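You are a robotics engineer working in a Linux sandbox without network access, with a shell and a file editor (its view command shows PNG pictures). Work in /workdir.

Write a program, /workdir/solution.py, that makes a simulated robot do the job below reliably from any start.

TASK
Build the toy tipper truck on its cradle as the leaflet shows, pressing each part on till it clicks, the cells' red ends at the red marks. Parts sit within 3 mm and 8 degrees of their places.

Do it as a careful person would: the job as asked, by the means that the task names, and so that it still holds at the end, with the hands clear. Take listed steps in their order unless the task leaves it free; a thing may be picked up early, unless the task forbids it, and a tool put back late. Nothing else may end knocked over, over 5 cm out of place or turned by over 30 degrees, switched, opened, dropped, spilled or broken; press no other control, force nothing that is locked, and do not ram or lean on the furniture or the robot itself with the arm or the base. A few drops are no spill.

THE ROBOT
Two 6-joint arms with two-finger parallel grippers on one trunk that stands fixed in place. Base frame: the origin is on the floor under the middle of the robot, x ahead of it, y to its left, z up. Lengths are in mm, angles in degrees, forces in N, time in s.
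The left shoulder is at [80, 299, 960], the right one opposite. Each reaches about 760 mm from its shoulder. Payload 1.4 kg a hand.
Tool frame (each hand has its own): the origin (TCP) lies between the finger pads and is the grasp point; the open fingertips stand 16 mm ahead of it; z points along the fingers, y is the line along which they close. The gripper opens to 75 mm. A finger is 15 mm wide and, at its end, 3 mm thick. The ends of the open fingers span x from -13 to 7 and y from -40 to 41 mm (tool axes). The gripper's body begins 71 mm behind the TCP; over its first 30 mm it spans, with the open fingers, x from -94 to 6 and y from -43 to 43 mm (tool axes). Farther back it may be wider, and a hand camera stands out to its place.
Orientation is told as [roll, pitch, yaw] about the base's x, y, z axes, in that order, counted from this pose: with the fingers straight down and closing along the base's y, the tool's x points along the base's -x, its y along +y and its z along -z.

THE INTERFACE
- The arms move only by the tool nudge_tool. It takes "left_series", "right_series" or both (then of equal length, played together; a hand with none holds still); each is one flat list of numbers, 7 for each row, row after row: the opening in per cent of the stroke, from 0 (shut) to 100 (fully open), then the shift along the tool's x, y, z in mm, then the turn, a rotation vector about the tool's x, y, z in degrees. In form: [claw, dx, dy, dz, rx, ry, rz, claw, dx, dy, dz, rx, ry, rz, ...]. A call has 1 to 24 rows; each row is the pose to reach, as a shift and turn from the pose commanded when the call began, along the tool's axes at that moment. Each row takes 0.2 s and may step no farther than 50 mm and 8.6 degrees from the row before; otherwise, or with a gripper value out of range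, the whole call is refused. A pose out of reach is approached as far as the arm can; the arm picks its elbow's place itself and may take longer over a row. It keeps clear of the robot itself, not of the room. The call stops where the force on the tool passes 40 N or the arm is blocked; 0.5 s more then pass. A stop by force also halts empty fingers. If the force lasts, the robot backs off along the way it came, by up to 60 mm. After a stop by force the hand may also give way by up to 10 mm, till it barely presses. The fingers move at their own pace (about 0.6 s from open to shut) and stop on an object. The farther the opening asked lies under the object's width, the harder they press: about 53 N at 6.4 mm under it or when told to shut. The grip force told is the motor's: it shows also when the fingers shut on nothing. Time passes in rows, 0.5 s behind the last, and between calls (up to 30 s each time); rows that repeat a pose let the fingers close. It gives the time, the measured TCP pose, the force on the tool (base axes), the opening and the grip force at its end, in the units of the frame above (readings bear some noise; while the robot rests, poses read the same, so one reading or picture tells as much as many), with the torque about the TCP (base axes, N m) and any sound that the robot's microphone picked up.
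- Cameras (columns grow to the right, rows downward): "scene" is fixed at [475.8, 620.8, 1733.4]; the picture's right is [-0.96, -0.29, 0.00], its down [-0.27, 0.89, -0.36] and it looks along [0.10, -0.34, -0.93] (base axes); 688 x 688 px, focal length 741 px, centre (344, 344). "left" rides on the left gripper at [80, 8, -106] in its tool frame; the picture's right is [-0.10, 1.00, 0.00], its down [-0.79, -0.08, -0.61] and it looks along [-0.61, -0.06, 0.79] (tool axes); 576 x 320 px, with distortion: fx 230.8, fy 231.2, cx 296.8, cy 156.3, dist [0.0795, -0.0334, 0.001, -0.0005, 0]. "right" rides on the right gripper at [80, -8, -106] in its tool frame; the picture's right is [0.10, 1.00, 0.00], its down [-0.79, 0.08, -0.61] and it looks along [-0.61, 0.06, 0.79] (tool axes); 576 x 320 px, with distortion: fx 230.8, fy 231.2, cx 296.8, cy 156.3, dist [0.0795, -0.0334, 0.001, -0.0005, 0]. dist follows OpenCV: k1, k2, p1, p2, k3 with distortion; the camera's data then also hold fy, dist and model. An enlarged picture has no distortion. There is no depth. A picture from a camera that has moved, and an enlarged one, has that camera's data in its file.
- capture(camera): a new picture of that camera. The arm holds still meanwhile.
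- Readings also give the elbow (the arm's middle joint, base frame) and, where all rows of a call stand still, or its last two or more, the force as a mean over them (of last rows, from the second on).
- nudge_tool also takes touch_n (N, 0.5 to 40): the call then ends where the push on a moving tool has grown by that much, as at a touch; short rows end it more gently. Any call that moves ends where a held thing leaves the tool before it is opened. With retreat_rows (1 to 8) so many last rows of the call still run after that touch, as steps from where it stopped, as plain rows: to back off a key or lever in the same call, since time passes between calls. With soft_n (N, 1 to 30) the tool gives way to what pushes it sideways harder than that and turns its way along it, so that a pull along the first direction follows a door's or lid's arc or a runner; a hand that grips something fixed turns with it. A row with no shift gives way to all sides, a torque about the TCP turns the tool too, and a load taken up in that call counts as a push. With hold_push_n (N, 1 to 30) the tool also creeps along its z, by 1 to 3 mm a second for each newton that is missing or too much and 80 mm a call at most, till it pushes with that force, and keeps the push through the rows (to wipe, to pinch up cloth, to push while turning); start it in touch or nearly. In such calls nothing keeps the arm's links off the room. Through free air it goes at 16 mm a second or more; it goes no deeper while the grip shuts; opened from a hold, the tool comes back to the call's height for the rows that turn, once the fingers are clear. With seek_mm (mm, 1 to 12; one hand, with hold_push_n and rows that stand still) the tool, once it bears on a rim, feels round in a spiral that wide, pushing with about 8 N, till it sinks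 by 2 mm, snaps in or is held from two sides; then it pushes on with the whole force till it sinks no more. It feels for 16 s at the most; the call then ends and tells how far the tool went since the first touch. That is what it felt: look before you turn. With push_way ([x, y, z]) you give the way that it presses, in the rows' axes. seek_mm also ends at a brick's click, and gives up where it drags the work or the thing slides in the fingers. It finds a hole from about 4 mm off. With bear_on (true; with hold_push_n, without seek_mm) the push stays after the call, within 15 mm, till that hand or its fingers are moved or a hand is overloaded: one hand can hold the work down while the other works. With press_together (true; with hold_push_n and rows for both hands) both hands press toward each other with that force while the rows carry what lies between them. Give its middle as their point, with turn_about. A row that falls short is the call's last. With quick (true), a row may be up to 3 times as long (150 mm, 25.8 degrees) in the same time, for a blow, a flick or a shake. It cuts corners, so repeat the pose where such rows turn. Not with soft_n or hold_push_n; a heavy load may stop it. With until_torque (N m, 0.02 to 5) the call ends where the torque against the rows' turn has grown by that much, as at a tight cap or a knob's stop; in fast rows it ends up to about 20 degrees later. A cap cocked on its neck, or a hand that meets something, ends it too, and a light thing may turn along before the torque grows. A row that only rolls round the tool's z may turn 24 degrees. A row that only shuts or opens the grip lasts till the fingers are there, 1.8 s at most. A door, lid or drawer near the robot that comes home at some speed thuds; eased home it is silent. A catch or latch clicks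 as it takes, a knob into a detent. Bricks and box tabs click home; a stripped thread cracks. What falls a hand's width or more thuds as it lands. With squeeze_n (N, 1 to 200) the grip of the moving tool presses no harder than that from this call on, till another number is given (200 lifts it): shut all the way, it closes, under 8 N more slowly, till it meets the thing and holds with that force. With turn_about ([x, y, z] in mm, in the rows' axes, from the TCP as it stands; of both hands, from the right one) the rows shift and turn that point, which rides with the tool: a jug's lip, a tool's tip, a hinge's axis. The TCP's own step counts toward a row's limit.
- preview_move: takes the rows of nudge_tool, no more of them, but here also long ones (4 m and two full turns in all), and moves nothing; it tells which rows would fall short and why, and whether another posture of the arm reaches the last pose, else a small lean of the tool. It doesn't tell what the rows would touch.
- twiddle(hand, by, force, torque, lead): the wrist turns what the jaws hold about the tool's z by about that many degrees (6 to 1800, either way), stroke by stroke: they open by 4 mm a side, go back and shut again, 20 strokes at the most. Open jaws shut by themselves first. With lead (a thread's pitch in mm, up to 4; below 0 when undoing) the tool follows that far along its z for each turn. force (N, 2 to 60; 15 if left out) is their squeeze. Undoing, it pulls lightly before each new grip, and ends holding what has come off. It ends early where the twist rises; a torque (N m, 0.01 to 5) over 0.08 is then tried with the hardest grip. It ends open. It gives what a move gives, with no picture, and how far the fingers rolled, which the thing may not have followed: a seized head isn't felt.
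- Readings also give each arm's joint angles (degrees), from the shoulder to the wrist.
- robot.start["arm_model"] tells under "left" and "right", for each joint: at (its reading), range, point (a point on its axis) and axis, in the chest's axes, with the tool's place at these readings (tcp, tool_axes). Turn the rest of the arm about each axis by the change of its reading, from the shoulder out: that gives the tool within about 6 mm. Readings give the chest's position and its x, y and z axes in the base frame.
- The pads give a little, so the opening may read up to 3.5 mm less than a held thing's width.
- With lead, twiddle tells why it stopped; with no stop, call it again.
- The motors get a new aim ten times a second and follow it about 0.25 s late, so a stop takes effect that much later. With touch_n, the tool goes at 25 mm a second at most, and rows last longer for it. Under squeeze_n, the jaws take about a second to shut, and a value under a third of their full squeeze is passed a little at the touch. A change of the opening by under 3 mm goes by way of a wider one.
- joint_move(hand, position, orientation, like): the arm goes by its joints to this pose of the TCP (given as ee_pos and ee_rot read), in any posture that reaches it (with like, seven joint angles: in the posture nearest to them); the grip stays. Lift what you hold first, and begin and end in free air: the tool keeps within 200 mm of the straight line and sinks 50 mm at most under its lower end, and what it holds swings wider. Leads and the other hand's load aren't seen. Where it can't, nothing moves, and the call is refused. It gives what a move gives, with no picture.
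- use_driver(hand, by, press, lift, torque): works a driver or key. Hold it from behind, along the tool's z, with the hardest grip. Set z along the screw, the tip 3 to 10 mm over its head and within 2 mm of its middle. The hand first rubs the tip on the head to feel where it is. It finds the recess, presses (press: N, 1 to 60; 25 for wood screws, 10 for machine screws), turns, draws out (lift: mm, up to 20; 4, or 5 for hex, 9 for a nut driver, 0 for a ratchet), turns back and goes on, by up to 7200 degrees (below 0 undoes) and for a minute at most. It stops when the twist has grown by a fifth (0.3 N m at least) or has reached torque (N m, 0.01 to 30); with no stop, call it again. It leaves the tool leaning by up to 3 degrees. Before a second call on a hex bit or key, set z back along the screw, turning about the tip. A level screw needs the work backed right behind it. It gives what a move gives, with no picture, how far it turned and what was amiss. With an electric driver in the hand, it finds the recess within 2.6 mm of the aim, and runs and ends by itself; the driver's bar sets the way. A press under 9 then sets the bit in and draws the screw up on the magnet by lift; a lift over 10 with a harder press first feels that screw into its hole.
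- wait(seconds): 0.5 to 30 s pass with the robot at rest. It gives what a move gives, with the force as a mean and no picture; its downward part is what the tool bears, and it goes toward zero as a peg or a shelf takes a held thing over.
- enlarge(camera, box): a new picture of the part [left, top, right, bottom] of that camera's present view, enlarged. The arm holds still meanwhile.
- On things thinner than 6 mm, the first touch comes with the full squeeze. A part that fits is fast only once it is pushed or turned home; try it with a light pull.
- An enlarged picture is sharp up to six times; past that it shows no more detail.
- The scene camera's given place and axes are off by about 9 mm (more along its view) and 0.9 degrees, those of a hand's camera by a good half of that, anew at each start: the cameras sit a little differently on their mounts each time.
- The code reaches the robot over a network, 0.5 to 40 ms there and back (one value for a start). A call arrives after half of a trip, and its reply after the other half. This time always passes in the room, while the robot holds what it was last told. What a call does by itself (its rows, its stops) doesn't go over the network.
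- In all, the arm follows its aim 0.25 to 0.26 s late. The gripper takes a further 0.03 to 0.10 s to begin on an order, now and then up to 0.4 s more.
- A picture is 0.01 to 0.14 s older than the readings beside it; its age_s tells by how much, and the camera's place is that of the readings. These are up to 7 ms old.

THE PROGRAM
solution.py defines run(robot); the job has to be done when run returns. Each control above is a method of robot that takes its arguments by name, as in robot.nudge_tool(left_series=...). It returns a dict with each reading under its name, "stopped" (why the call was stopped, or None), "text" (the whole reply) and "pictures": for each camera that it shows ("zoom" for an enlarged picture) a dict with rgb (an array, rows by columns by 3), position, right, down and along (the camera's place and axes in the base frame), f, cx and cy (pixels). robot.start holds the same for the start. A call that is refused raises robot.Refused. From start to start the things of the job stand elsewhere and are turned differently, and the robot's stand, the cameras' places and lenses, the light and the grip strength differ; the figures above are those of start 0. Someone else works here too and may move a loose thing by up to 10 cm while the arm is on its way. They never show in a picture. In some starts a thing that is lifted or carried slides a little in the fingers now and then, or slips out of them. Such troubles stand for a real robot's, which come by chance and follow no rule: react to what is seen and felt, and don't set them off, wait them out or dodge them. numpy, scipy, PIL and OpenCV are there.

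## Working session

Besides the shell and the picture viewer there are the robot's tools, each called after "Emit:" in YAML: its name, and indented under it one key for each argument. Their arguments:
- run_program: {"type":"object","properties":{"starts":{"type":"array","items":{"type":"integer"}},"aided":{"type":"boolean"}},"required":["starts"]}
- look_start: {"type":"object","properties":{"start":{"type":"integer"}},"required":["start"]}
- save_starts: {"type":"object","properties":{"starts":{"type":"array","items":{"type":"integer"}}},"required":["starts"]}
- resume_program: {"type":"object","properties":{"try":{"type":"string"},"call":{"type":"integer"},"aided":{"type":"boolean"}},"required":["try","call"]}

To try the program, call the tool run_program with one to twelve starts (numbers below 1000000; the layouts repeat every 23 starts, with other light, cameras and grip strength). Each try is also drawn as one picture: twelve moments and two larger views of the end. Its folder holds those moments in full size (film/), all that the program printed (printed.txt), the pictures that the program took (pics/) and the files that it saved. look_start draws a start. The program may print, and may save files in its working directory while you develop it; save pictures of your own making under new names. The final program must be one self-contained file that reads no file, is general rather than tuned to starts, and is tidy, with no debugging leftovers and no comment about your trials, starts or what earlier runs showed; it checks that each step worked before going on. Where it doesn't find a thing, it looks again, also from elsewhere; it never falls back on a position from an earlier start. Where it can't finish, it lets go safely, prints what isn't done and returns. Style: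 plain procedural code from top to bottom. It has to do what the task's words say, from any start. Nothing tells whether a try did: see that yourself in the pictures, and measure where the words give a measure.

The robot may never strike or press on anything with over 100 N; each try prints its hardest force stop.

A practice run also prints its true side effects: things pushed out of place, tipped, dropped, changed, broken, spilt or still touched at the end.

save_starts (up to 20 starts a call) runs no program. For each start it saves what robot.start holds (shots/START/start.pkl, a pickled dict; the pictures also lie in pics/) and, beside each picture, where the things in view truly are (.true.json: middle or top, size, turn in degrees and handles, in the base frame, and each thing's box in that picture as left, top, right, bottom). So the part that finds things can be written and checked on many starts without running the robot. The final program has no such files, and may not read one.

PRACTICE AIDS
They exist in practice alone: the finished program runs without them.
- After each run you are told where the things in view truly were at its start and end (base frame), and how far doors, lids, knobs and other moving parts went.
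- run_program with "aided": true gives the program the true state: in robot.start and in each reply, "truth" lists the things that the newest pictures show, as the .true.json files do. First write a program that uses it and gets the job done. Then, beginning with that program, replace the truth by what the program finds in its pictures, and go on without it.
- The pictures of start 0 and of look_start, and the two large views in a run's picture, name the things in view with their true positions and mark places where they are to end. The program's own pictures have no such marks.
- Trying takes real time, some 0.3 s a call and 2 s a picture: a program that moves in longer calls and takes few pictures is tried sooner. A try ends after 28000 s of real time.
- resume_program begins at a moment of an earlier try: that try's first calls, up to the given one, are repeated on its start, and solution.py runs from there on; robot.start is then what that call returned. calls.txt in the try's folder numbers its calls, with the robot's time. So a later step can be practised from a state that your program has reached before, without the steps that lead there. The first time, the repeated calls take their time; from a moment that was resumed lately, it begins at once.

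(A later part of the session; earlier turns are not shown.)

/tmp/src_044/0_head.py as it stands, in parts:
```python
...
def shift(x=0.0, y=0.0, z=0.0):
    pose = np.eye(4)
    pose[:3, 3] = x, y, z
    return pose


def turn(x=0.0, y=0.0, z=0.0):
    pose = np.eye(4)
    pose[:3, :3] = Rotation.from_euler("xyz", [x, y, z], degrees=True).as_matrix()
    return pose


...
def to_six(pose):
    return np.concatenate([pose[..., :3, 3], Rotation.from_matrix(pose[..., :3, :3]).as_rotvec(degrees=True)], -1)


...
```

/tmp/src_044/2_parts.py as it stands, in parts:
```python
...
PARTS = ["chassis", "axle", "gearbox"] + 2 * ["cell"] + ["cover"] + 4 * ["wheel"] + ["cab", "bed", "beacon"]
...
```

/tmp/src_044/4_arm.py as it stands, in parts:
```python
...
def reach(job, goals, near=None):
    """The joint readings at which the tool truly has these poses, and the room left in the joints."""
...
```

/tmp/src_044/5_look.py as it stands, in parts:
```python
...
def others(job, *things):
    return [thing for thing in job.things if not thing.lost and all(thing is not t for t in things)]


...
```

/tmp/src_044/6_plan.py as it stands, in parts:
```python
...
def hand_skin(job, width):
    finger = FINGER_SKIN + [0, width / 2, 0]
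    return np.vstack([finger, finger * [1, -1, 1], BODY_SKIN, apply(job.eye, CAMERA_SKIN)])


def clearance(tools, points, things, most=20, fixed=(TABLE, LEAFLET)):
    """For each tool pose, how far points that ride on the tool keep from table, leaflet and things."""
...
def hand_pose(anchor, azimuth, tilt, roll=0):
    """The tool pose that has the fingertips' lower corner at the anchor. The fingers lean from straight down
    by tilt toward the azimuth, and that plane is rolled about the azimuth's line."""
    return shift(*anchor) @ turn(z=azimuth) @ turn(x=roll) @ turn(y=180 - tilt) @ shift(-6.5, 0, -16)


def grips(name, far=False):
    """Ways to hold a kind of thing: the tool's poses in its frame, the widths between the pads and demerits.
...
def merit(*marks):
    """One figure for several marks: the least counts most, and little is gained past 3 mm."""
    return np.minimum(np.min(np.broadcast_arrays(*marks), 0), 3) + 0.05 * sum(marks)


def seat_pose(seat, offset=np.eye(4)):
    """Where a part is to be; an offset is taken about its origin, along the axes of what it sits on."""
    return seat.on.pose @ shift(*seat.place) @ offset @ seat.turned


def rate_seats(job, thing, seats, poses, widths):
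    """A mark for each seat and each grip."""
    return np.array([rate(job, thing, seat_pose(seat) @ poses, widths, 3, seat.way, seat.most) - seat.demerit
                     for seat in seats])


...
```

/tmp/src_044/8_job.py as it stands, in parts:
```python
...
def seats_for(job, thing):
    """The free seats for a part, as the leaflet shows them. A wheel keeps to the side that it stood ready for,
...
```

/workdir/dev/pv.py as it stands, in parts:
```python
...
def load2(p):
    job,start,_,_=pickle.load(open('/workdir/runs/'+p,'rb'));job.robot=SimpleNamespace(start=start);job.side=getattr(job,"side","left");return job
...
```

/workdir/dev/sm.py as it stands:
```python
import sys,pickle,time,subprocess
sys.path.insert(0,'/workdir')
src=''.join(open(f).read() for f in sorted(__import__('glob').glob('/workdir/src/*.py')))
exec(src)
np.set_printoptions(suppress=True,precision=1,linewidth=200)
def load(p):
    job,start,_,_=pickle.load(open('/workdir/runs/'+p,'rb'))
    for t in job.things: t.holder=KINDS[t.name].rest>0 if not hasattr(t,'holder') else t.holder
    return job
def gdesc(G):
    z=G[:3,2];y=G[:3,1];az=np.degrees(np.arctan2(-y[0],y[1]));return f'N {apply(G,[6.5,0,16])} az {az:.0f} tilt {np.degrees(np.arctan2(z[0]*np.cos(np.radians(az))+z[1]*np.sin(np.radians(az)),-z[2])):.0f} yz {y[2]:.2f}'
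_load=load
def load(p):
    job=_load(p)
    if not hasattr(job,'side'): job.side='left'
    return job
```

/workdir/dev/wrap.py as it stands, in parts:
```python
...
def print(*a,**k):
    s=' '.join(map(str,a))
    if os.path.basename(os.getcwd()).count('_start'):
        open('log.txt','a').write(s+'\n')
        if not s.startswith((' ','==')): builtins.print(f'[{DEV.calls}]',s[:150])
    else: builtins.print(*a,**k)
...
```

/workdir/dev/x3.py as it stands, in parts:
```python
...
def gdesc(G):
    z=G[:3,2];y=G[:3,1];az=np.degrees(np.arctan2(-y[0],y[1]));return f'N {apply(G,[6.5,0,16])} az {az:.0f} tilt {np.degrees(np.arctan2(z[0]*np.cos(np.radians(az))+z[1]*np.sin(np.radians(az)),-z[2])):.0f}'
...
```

```bash
cd /workdir; cat > /tmp/g4.py <<'EOF'
exec(open('/workdir/dev/pv.py').read())
for p in sys.argv[1:]:
    job=load2(p);job.held=None
    print(p,job.errors[:9])
    for name in PARTS[1:]:
        loose=[t for t in job.things if t.name==name and not t.fitted]
        if not loose: continue
        t=min(loose, key=lambda thing: np.inf if thing.lost else thing.pose[:2, 3] @ [1, 0.7])
        seats=seats_for(job,t);poses,widths,dem=grips(name)
        M=rate_seats(job,t,seats,poses,widths)
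        tot=merit(8,M)-dem
        i,k=np.unravel_index(tot.argmax(),tot.shape);s=seats[i]
        tool=seat_pose(s,s.entry[-1][0])@poses[k]
        q=reach(job,tool)[0]
        cl=clearance(tool[None],hand_skin(job,widths[k]+3),others(job,t),8)[0]
        print(' ',name,s.place,'turn',to_six(s.entry[-1][0]@s.turned)[3:],gdesc(poses[k]),f'mark {M[i,k]:.1f} clear {cl:.1f} q',q)
        t.pose=seat_pose(s);t.fitted=True
EOF
python3 /tmp/g4.py 044_start73/ck_seek221.pkl 044_start73/ck_axle1.pkl 044_start61/ck_axle1.pkl 044_start72/ck_axle1.pkl
```

```text
044_start73/ck_seek221.pkl [  0.2   2.3  -3.7  -4.3   0.1   1.1  25.4 -26.3  12.3]
  gearbox (-62, 0, 3) turn [0. 0. 0.] N [ 3.  -0.  12.5] az 180 tilt 52 yz 0.00 mark 0.8 clear 4.8 q [ 16.9  70.1  41.4  43.1 133.6  47.6]
  cell (10.5, -10.6, 16) turn [0. 0. 0.] N [ 5.  -0.  -3.5] az 180 tilt 44 yz 0.00 mark 2.1 clear 2.1 q [ 21.3  60.3  56.7  47.5 129.1  57.2]
  cell (10.5, 10.6, 16) turn [  0.   0. 180.] N [-5.   0.  -3.5] az -0 tilt 48 yz 0.00 mark 1.4 clear 1.6 q [ 23.3  66.   47.3  50.1 133.3  57.9]
  cover (10.5, 0, 7) turn [0. 0. 0.] N [ 6. -0.  9.] az 180 tilt 54 yz 0.00 mark 3.0 clear 4.4 q [ 24.7  59.6  62.1  38.4 138.9  56.4]
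  wheel (60, -37, 10) turn [0. 0. 0.] N [-0. -4. -5.] az 90 tilt 36 yz 0.00 mark 3.4 clear 3.4 q [ 10.9  42.8  90.4  21.7  70.2 -29.9]
  wheel (-62, -37, 10) turn [ 0. 14.  0.] N [-0. -4. -5.] az 90 tilt 40 yz 0.00 mark 3.6 clear 5.0 q [  2.6  51.5  78.1  17.5  72.1 -42.6]
  wheel (-62, 37, 10) turn [  6.3  -0.  179.9] N [ 0.  -5.5 -5. ] az -90 tilt 50 yz 0.00 mark -0.1 clear 1.1 q [  4.1  69.6  46.1  26.6  61.5 -32.6]
  wheel (60, 37, 10) turn [ 15.7  -0.  179.3] N [ 0.  -7.5 -5. ] az -90 tilt 40 yz 0.00 mark 1.7 clear 1.9 q [ 18.2  52.6  75.4  17.8  79.5 -28. ]
  cab (66, 0, 18) turn [0. 0. 0.] N [16. -0. 30.] az 180 tilt 52 yz 0.00 mark 3.0 clear 8.0 q [ 31.   54.2  63.   51.1 139.5  66.4]
  bed (-30, 0, 28) turn [0. 0. 0.] N [ 0.  0. 14.] az 180 tilt 62 yz 0.00 mark 3.1 clear 8.0 q [ 21.9  59.1  62.9  27.2 143.9  46.4]
  beacon (-5, 0, 50) turn [  0.   0. 122.] N [-3.  0.  4.] az -0 tilt 32 yz 0.00 mark 3.6 clear 4.1 q [17.7 44.9 69.6 39.4 91.9  2.8]
044_start73/ck_axle1.pkl [ -0.3   2.6  -4.2  -4.    0.3   1.3  25.4 -26.4  11. ]
  gearbox (-62, 0, 3) turn [0. 0. 0.] N [ 3.  -0.  12.5] az 180 tilt 52 yz 0.00 mark 0.8 clear 4.8 q [ 17.3  69.9  41.6  43.  133.5  47.5]
  cell (10.5, -10.6, 16) turn [0. 0. 0.] N [ 5.  -0.  -3.5] az 180 tilt 44 yz 0.00 mark 2.1 clear 2.1 q [ 21.8  60.1  57.   47.4 129.   57.1]
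  cell (10.5, 10.6, 16) turn [  0.   0. 180.] N [-5.   0.  -3.5] az -0 tilt 48 yz 0.00 mark 1.4 clear 1.6 q [ 23.7  65.8  47.4  50.1 133.2  57.8]
  cover (10.5, 0, 7) turn [  0.   0. 180.] N [-6.  0.  9.] az -0 tilt 54 yz 0.00 mark 3.0 clear 4.4 q [ 25.1  59.4  62.3  38.4 138.8  56.3]
  wheel (60, -37, 10) turn [0. 0. 0.] N [-0. -4. -5.] az 90 tilt 36 yz 0.00 mark 3.4 clear 3.4 q [ 11.4  42.5  90.8  21.5  70.  -29.9]
  wheel (-62, -37, 10) turn [ 0. 14.  0.] N [-0. -4. -5.] az 90 tilt 40 yz 0.00 mark 3.6 clear 5.0 q [  3.   51.1  78.4  17.4  72.  -42.7]
  wheel (-62, 37, 10) turn [  6.3  -0.  179.9] N [ 0.  -5.5 -5. ] az -90 tilt 50 yz 0.00 mark -0.4 clear 1.1 q [  4.5  69.4  46.4  26.5  61.4 -32.6]
  wheel (60, 37, 10) turn [ 15.7  -0.  179.3] N [ 0.  -7.5 -5. ] az -90 tilt 40 yz 0.00 mark 1.7 clear 1.9 q [ 18.6  52.4  75.7  17.7  79.4 -28. ]
  cab (66, 0, 18) turn [0. 0. 0.] N [16. -0. 30.] az 180 tilt 52 yz 0.00 mark 3.0 clear 8.0 q [ 31.4  54.1  63.1  51.1 139.3  66.3]
  bed (-30, 0, 28) turn [0. 0. 0.] N [ 0.  0. 14.] az 180 tilt 62 yz 0.00 mark 3.1 clear 8.0 q [ 22.3  58.9  63.2  27.1 143.8  46.2]
  beacon (-5, 0, 50) turn [  0.   0. 122.] N [-3.  0.  4.] az -0 tilt 32 yz 0.00 mark 3.6 clear 4.1 q [18.2 44.6 69.9 39.2 91.8  2.7]
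044_start61/ck_axle1.pkl [-0.1  0.2  0.3 -1.8  0.2  1.8 18.1 10.9  5.9]
  gearbox (-62, 0, 3) turn [0. 0. 0.] N [-1.   0.  12.5] az 180 tilt 48 yz 0.00 mark 2.1 clear 4.1 q [ 16.1  64.9  49.6  38.6 130.1  47.8]
  cell (10.5, -10.6, 16) turn [0. 0. 0.] N [ 5.  -0.  -3.5] az 180 tilt 32 yz 0.00 mark 2.1 clear 2.1 q [ 18.6  60.2  52.6  53.  118.   57. ]
  cell (10.5, 10.6, 16) turn [  0.   0. 180.] N [-5.   0.  -3.5] az -0 tilt 40 yz 0.00 mark 2.0 clear 2.0 q [ 22.   62.6  50.3  50.1 125.9  58.3]
  cover (10.5, 0, 7) turn [0. 0. 0.] N [ 6. -0.  9.] az 180 tilt 42 yz 0.00 mark 3.0 clear 4.4 q [ 22.3  58.1  59.   44.9 127.7  57.9]
  wheel (60, -37, 10) turn [0. 0. 0.] N [-0. -4. -5.] az 90 tilt 36 yz 0.00 mark 3.4 clear 3.4 q [ 11.5  39.5  95.6  15.5  70.1 -30.4]
  wheel (-62, -37, 10) turn [0. 0. 0.] N [-0. -4. -5.] az 90 tilt 36 yz 0.00 mark 3.5 clear 4.0 q [  0.2  57.6  61.6  35.5  64.7 -41.1]
  wheel (-62, 37, 10) turn [  3.1  -0.  180. ] N [ 0.  -5.5 -5. ] az -90 tilt 48 yz 0.00 mark 1.5 clear 1.5 q [  4.2  65.   53.8  22.3  61.1 -33.3]
  wheel (60, 37, 10) turn [ 15.7  -0.  179.3] N [ 0. -3. -5.] az -90 tilt 28 yz 0.00 mark 2.2 clear 2.3 q [ 20.9  56.2  63.3  32.7  86.  -28. ]
  cab (66, 0, 18) turn [0. 0. 0.] N [ 4. -0. 30.] az 180 tilt 38 yz 0.00 mark 2.9 clear 8.0 q [ 26.6  53.4  58.7  55.3 125.3  64.4]
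  bed (-30, 0, 28) turn [0. 0. 0.] N [ 0.  0. 14.] az 180 tilt 54 yz 0.00 mark 3.4 clear 8.0 q [ 20.8  56.4  62.6  32.7 137.   49.8]
  beacon (-5, 0, 50) turn [  0.   0. 120.] N [-3.  0.  4.] az -0 tilt 28 yz 0.00 mark 3.9 clear 4.1 q [18.3 44.4 68.6 40.7 90.7  0.6]
044_start72/ck_axle1.pkl [ -0.1   0.3   0.7   0.1  -1.2   1.8  -3.3   3.2 -10.1]
  gearbox (-62, 0, 3) turn [0. 0. 0.] N [-1.   0.  12.5] az 180 tilt 44 yz 0.00 mark 1.8 clear 5.9 q [ 16.1  64.4  47.7  41.5 128.5  50.2]
  cell (10.5, -10.6, 16) turn [0. 0. 0.] N [ 5.  -0.  -3.5] az 180 tilt 28 yz 0.00 mark 2.1 clear 2.1 q [ 18.3  60.   51.4  54.  116.   58.2]
  cell (10.5, 10.6, 16) turn [  0.   0. 180.] N [-5.   0.  -3.5] az -0 tilt 36 yz 0.00 mark 1.9 clear 2.0 q [ 21.8  62.3  48.9  51.6 123.9  59.9]
  cover (10.5, 0, 7) turn [0. 0. 0.] N [ 6. -0.  9.] az 180 tilt 42 yz 0.00 mark 3.3 clear 4.4 q [ 23.4  56.2  61.9  42.3 129.6  59.7]
  wheel (60, -37, 10) turn [0. 0. 0.] N [-0. -4. -5.] az 90 tilt 36 yz 0.00 mark 3.4 clear 3.4 q [ 12.7  37.4  98.9  11.1  72.3 -29. ]
  wheel (-62, -37, 10) turn [0. 0. 0.] N [-0. -4. -5.] az 90 tilt 32 yz 0.00 mark 3.2 clear 3.2 q [  1.9  56.8  61.1  36.6  69.4 -40.4]
  wheel (-62, 37, 10) turn [  0.   0. 180.] N [ 0.  -5.5 -5. ] az -90 tilt 46 yz 0.00 mark 1.7 clear 2.1 q [  4.9  63.7  54.4  22.6  63.  -32.1]
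  wheel (60, 37, 10) turn [ 15.7  -0.  179.3] N [ 0. -3. -5.] az -90 tilt 28 yz 0.00 mark 2.2 clear 2.3 q [ 22.1  53.8  67.3  28.4  88.2 -26.7]
  cab (66, 0, 18) turn [0. 0. 0.] N [ 4. -0. 30.] az 180 tilt 38 yz 0.00 mark 3.1 clear 8.0 q [ 27.8  51.7  61.   53.  127.2  66.3]
  bed (-30, 0, 28) turn [0. 0. 0.] N [ 0.  0. 14.] az 180 tilt 50 yz 0.00 mark 3.2 clear 8.0 q [ 20.9  55.8  60.8  36.2 135.5  52.8]
  beacon (-5, 0, 50) turn [  0.    0.  121.7] N [-2.9  0.8  4. ] az -15 tilt 28 yz 0.00 mark 4.1 clear 4.1 q [ 18.2  42.2  71.7  37.4  86.  -10.9]
```

```bash
cd /workdir; cat > /tmp/g5.py <<'EOF'
exec(open('/workdir/dev/pv.py').read())
for p in sys.argv[1:]:
    job=load2(p);job.held=None
    print(p,job.errors[:9])
    t=[t for t in job.things if t.name=='gearbox'][0]
    s=seats_for(job,t)[0]
    for roll in (0,8):
      for back,h in ((-1,12.5),(3,12.5),(3,15.5)):
        row=[]
        for tilt in (44,48,52,56):
            G=turn(z=180)@hand_pose((-back,0,h),0,tilt)
            tool=seat_pose(s,shift(z=0.44*roll)@turn(x=roll))@G
            q=reach(job,np.array([tool,shift(z=18)@tool]))[0]
            cl=clearance(tool[None],hand_skin(job,29),others(job,t),8)[0]
            row.append(f't{tilt} q3 {q[0,2]:.0f}/{q[1,2]:.0f} clear {cl:4.1f}')
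        print(' roll',roll,back,h,' | '.join(row))
EOF
python3 /tmp/g5.py 044_start73/ck_axle1.pkl 044_start61/ck_axle1.pkl; grep -v '^  o' runs/044_start69/log.txt | sed -n '/CK cover/,$p' | cut -c1-200 | head -70
```

```text
044_start73/ck_axle1.pkl [ -0.3   2.6  -4.2  -4.    0.3   1.3  25.4 -26.4  11. ]
 roll 0 -1 12.5 t44 q3 22/22 clear  5.9 | t48 q3 22/22 clear  5.8 | t52 q3 40/37 clear  2.8 | t56 q3 49/47 clear -1.3
 roll 0 3 12.5 t44 q3 22/22 clear  4.8 | t48 q3 27/22 clear  4.8 | t52 q3 42/39 clear  4.8 | t56 q3 50/48 clear -3.0
 roll 0 3 15.5 t44 q3 22/22 clear  6.6 | t48 q3 26/22 clear  6.6 | t52 q3 41/39 clear  6.6 | t56 q3 50/48 clear -2.3
 roll 8 -1 12.5 t44 q3 49/46 clear  4.2 | t48 q3 55/54 clear  4.1 | t52 q3 61/59 clear  4.0 | t56 q3 65/64 clear -1.3
 roll 8 3 12.5 t44 q3 50/48 clear  4.2 | t48 q3 57/55 clear  4.1 | t52 q3 62/60 clear  4.0 | t56 q3 66/65 clear -3.0
 roll 8 3 15.5 t44 q3 50/48 clear  4.8 | t48 q3 57/55 clear  4.8 | t52 q3 62/60 clear  4.8 | t56 q3 66/65 clear -0.7
044_start61/ck_axle1.pkl [-0.1  0.2  0.3 -1.8  0.2  1.8 18.1 10.9  5.9]
 roll 0 -1 12.5 t44 q3 42/39 clear  5.9 | t48 q3 50/48 clear  4.1 | t52 q3 56/54 clear -0.2 | t56 q3 61/60 clear -1.8
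 roll 0 3 12.5 t44 q3 43/41 clear  4.8 | t48 q3 51/49 clear  4.1 | t52 q3 57/55 clear -0.7 | t56 q3 62/61 clear -1.4
 roll 0 3 15.5 t44 q3 43/40 clear  6.6 | t48 q3 50/48 clear  6.6 | t52 q3 56/55 clear  0.4 | t56 q3 62/61 clear -1.4
 roll 8 -1 12.5 t44 q3 61/59 clear  4.2 | t48 q3 66/64 clear  4.1 | t52 q3 70/69 clear  0.8 | t56 q3 73/72 clear -3.0
 roll 8 3 12.5 t44 q3 62/60 clear  4.2 | t48 q3 66/65 clear  4.1 | t52 q3 70/69 clear  1.7 | t56 q3 74/73 clear -1.4
 roll 8 3 15.5 t44 q3 62/60 clear  4.8 | t48 q3 66/65 clear  4.8 | t52 q3 70/69 clear  2.5 | t56 q3 74/73 clear -1.4
== CK cover1 call 316 clock 469.1 real 800
 choose_grip[320] wheel at [188.8 -41.2  27.5] h 0 up [0. 0. 1.]: N [-0. -4. -5.] az 90 tilt 36 lie None 
 grasp[330] True width 42.5 in hand [ 0.5 -0.  -1.   0.   0.  -0. ] q [ 28.9  31.7 116.5  -1.9  81.1 -12.3] 20s
 offer[340] 8 calls aside [0. 0. 0.] miss [ 0.2 -0.1  0.3  0.4 -0.1 -0. ] q [ 11.1  36.6 101.6  10.9  70.6 -27.7] 26s
 press[343] F [ 0.   3.  -0.3] off [ 1.1  6.   1.6  0.9  0.4 -0.3] 
  [344] heard: snap
 press[344] F [ 0.   6.  -0.6] off [ 1.1  1.7  1.4  0.2 -0.   0.4] 
 press_home[344] clicked True 
== CK wheel1 call 347 clock 514.0 real 877
 choose_grip[351] wheel at [188.8  19.9  27.5] h -178 up [0. 0. 1.]: N [ 0.  -5.5 -5. ] az -90 tilt 48 lie None 
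 grasp[362] True width 42.6 in hand [-0.6  0.   0.5  0.   0.3 -0. ] q [ 29.8  39.1 113.  -19.6  78.7  -9. ] 23s
 offer[380] 16 calls aside [0. 0. 0.] miss [-0.2  0.8  0.8  0.3  0.3 -0.3] q [  5.4  65.9  51.9  21.4  63.6 -28.2] 54s
 press[384] F [ 0.  -3.  -0.3] off [-1.  -6.5 -1.  -0.8 -0.2  0.4] 
 press[385] F [ 0.  -6.  -0.6] off [-1.4 -2.5 -0.7 -0.4  0.2  0.2] 
  [386] heard: snap
 press[386] F [  0. -10.  -1.] off [-1.6 -5.3 -2.1 -0.8  0.4 -0.3] 
 press_home[386] clicked True 
== CK wheel2 call 389 clock 576.2 real 991
  [390] heard: pop
 choose_grip[394] wheel at [269.2 -41.   27.5] h 0 up [0. 0. 1.]: N [-0. -4. -5.] az 90 tilt 32 lie None 
 grasp[404] True width 42.4 in hand [-0.2  0.   0.   0.   0.5  0. ] q [ 41.1  30.3 116.7   1.6  88.2  -2.1] 19s
 offer[420] 14 calls aside [0. 0. 0.] miss [-0.2  0.6 -1.1  0.2  0.1  0.2] q [  0.3  54.5  66.3  35.   67.6 -38.8] 45s
 press[424] F [ 0.   3.  -0.3] off [-0.3  8.3  2.4  1.5  0.3 -0.4] 
 press[425] F [ 0.   6.  -0.6] off [ 0.   3.9  4.1  1.1  0.  -0.2] 
 press[426] F [ 0. 10. -1.] off [ 0.5  5.4  5.8  1.   0.1 -0.4] 
 press[427] F [ 0.  14.  -1.4] off [ 1.   6.7  7.7  1.2  0.2 -0.3] 
 press_home[427] clicked False 
 how_far_out[428] 3.3 
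wheel: the truck doesn't show as it should
wheel: the truck doesn't show as it should
wheel: the truck doesn't show as it should
 choose_grip[450] wheel at [-60.9 -37.4  50.6] h 0 up [-0. -0.  1.]: N [-0. -4. -5.] az 90 tilt 32 lie None 
wheel: the wheel isn't where it was
 changes [5051, 2237, 2046]
 spot_fallen[462] ['0.58 [-62.  61.  59.] [0.  0.5 0.9]', '0.52 [-55.  72.  23.] [-0.   0.3  1. ]']
 spot_fallen[463] ['1.27 [-68. -71.   8.] [0. 1. 0.]', '1.26 [-68. -71.   8.] [0. 1. 0.]']
 spot_fallen[464] ['0.66 [276. -46.  26.] [0.1 0.7 0.7]', '0.60 [275. -66.  27.] [0.  0.7 0.7]']
 look_over N [-63.3 -71.3  60.1] az 131 tilt 45
 spot_fallen[470] ['1.25 [-68. -71.   8.] [0. 1. 0.]', '1.25 [-68. -71.   8.] [0. 1. 0.]']
 make_sure[470] 2.32 [-68. -71.   8.] up [0. 1. 0.] 23s
  SEEK[470] wheel lost False at [-68.4 -70.9   8.2] up [-0.  1.  0.] h -138 68s TRUE []
== CK seek470 call 470 clock 703.2 real 1207
 choose_grip[470] wheel at [-68.4 -70.9   8.2] h -138 up [-0.  1.  0.]: W N [-66.9 -72.6   9.3] az 132 tilt 36 lie (90, 0) 
 grasp[482] True width 42.0 in hand [-0.5  0.  -0.7  0.  -0.1  0. ] q [ 3.1 50.1 86.7  8.5 90.3  0.4] 26s
 go_in[492] off [0.7 1.1 1.6] 
 press[493] F [ 0.  0. -2.] off [ 0.3  1.1  1.5  0.1 -0.1 -0.1] 
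 set_down[496] (90, 0) tool N [  74.8 -180.4   52.5] az -138 tilt 36 34s
 choose_grip[496] wheel at [  73.9 -183.4    8.2] h -48 up [0. 1. 0.]: W N [  80.  -177.9   17.8] az -138 tilt -42 lie (0, 0) 
 grasp[507] True width 42.0 in hand [ 0.5  0.   0.6 -0.   0.2  0. ] q [-15.5  53.4  96.   47.1  51.   66.2] 19s
 go_in[516] off [ 0.6 -0.8  1.4] 
 press[517] F [ 0.  0. -2.] off [-0.5 -1.1  1.1  0.1  0.4  0. ] 
 set_down[520] (0, 0) tool N [  80.7 -179.4   58.3] az -150 tilt 49 32s
 choose_grip[520] wheel at [  73.9 -183.4   22. ] h -60 up [0. 0. 1.]: N [-0. -4. -5.] az 90 tilt 32 lie None 
 grasp[532] True width 42.6 in hand [-1.4  0.  -0.7  0.   0.1  0. ] q [  -1.8   39.1  101.2   50.5   59.4 -107.5] 27s
 offer[543] 9 calls aside [0. 0. 0.] miss [-0.   0.9 -0.   0.1  0.1 -0.1] q [  0.5  55.8  64.3  36.4  68.  -38.5] 38s
 press[546] F [ 0.   3.  -0.3] off [-1.   7.3  3.5  1.2  0.6 -0.4] 
 press[547] F [ 0.   6.  -0.6] off [-0.8  2.5  6.2  0.7 -0.1 -0.2] 
 press_home[547] clicked False 
 how_far_out[548] 3.6 
wheel: the truck doesn't show as it should
wheel: the truck doesn't show as it should
wheel: the truck doesn't show as it should
 choose_grip[570] wheel at [-61.  -35.   50.6] h 0 up [-0. -0.  1.]: N [-0. -4. -5.] az 90 tilt 32 lie None 
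wheel: the wheel isn't where it was
 changes [6718, 2031]
 spot_fallen[582] ['0.56 [-89.  39.  83.] [0.1 0.4 0.9]', '0.51 [-55.  72.  23.] [0.  0.2 1. ]']
 spot_fallen[583] ['0.65 [276. -47.  26.] [0.1 0.7 0.7]', '0.61 [276. -35.  26.] [0.1 0.7 0.7]']
 look_over N [277.3 -49.3  73.1] az 90 tilt 4
 spot_fallen[589] ['0.23 [269. -19.  27.] [0. 0. 1.]', '0.20 [269. -19.  27.] [0. 0. 1.]']
 make_sure[589] 1.25 [276. -47.  26.] up [0.1 0.7 0.7] 34s
```

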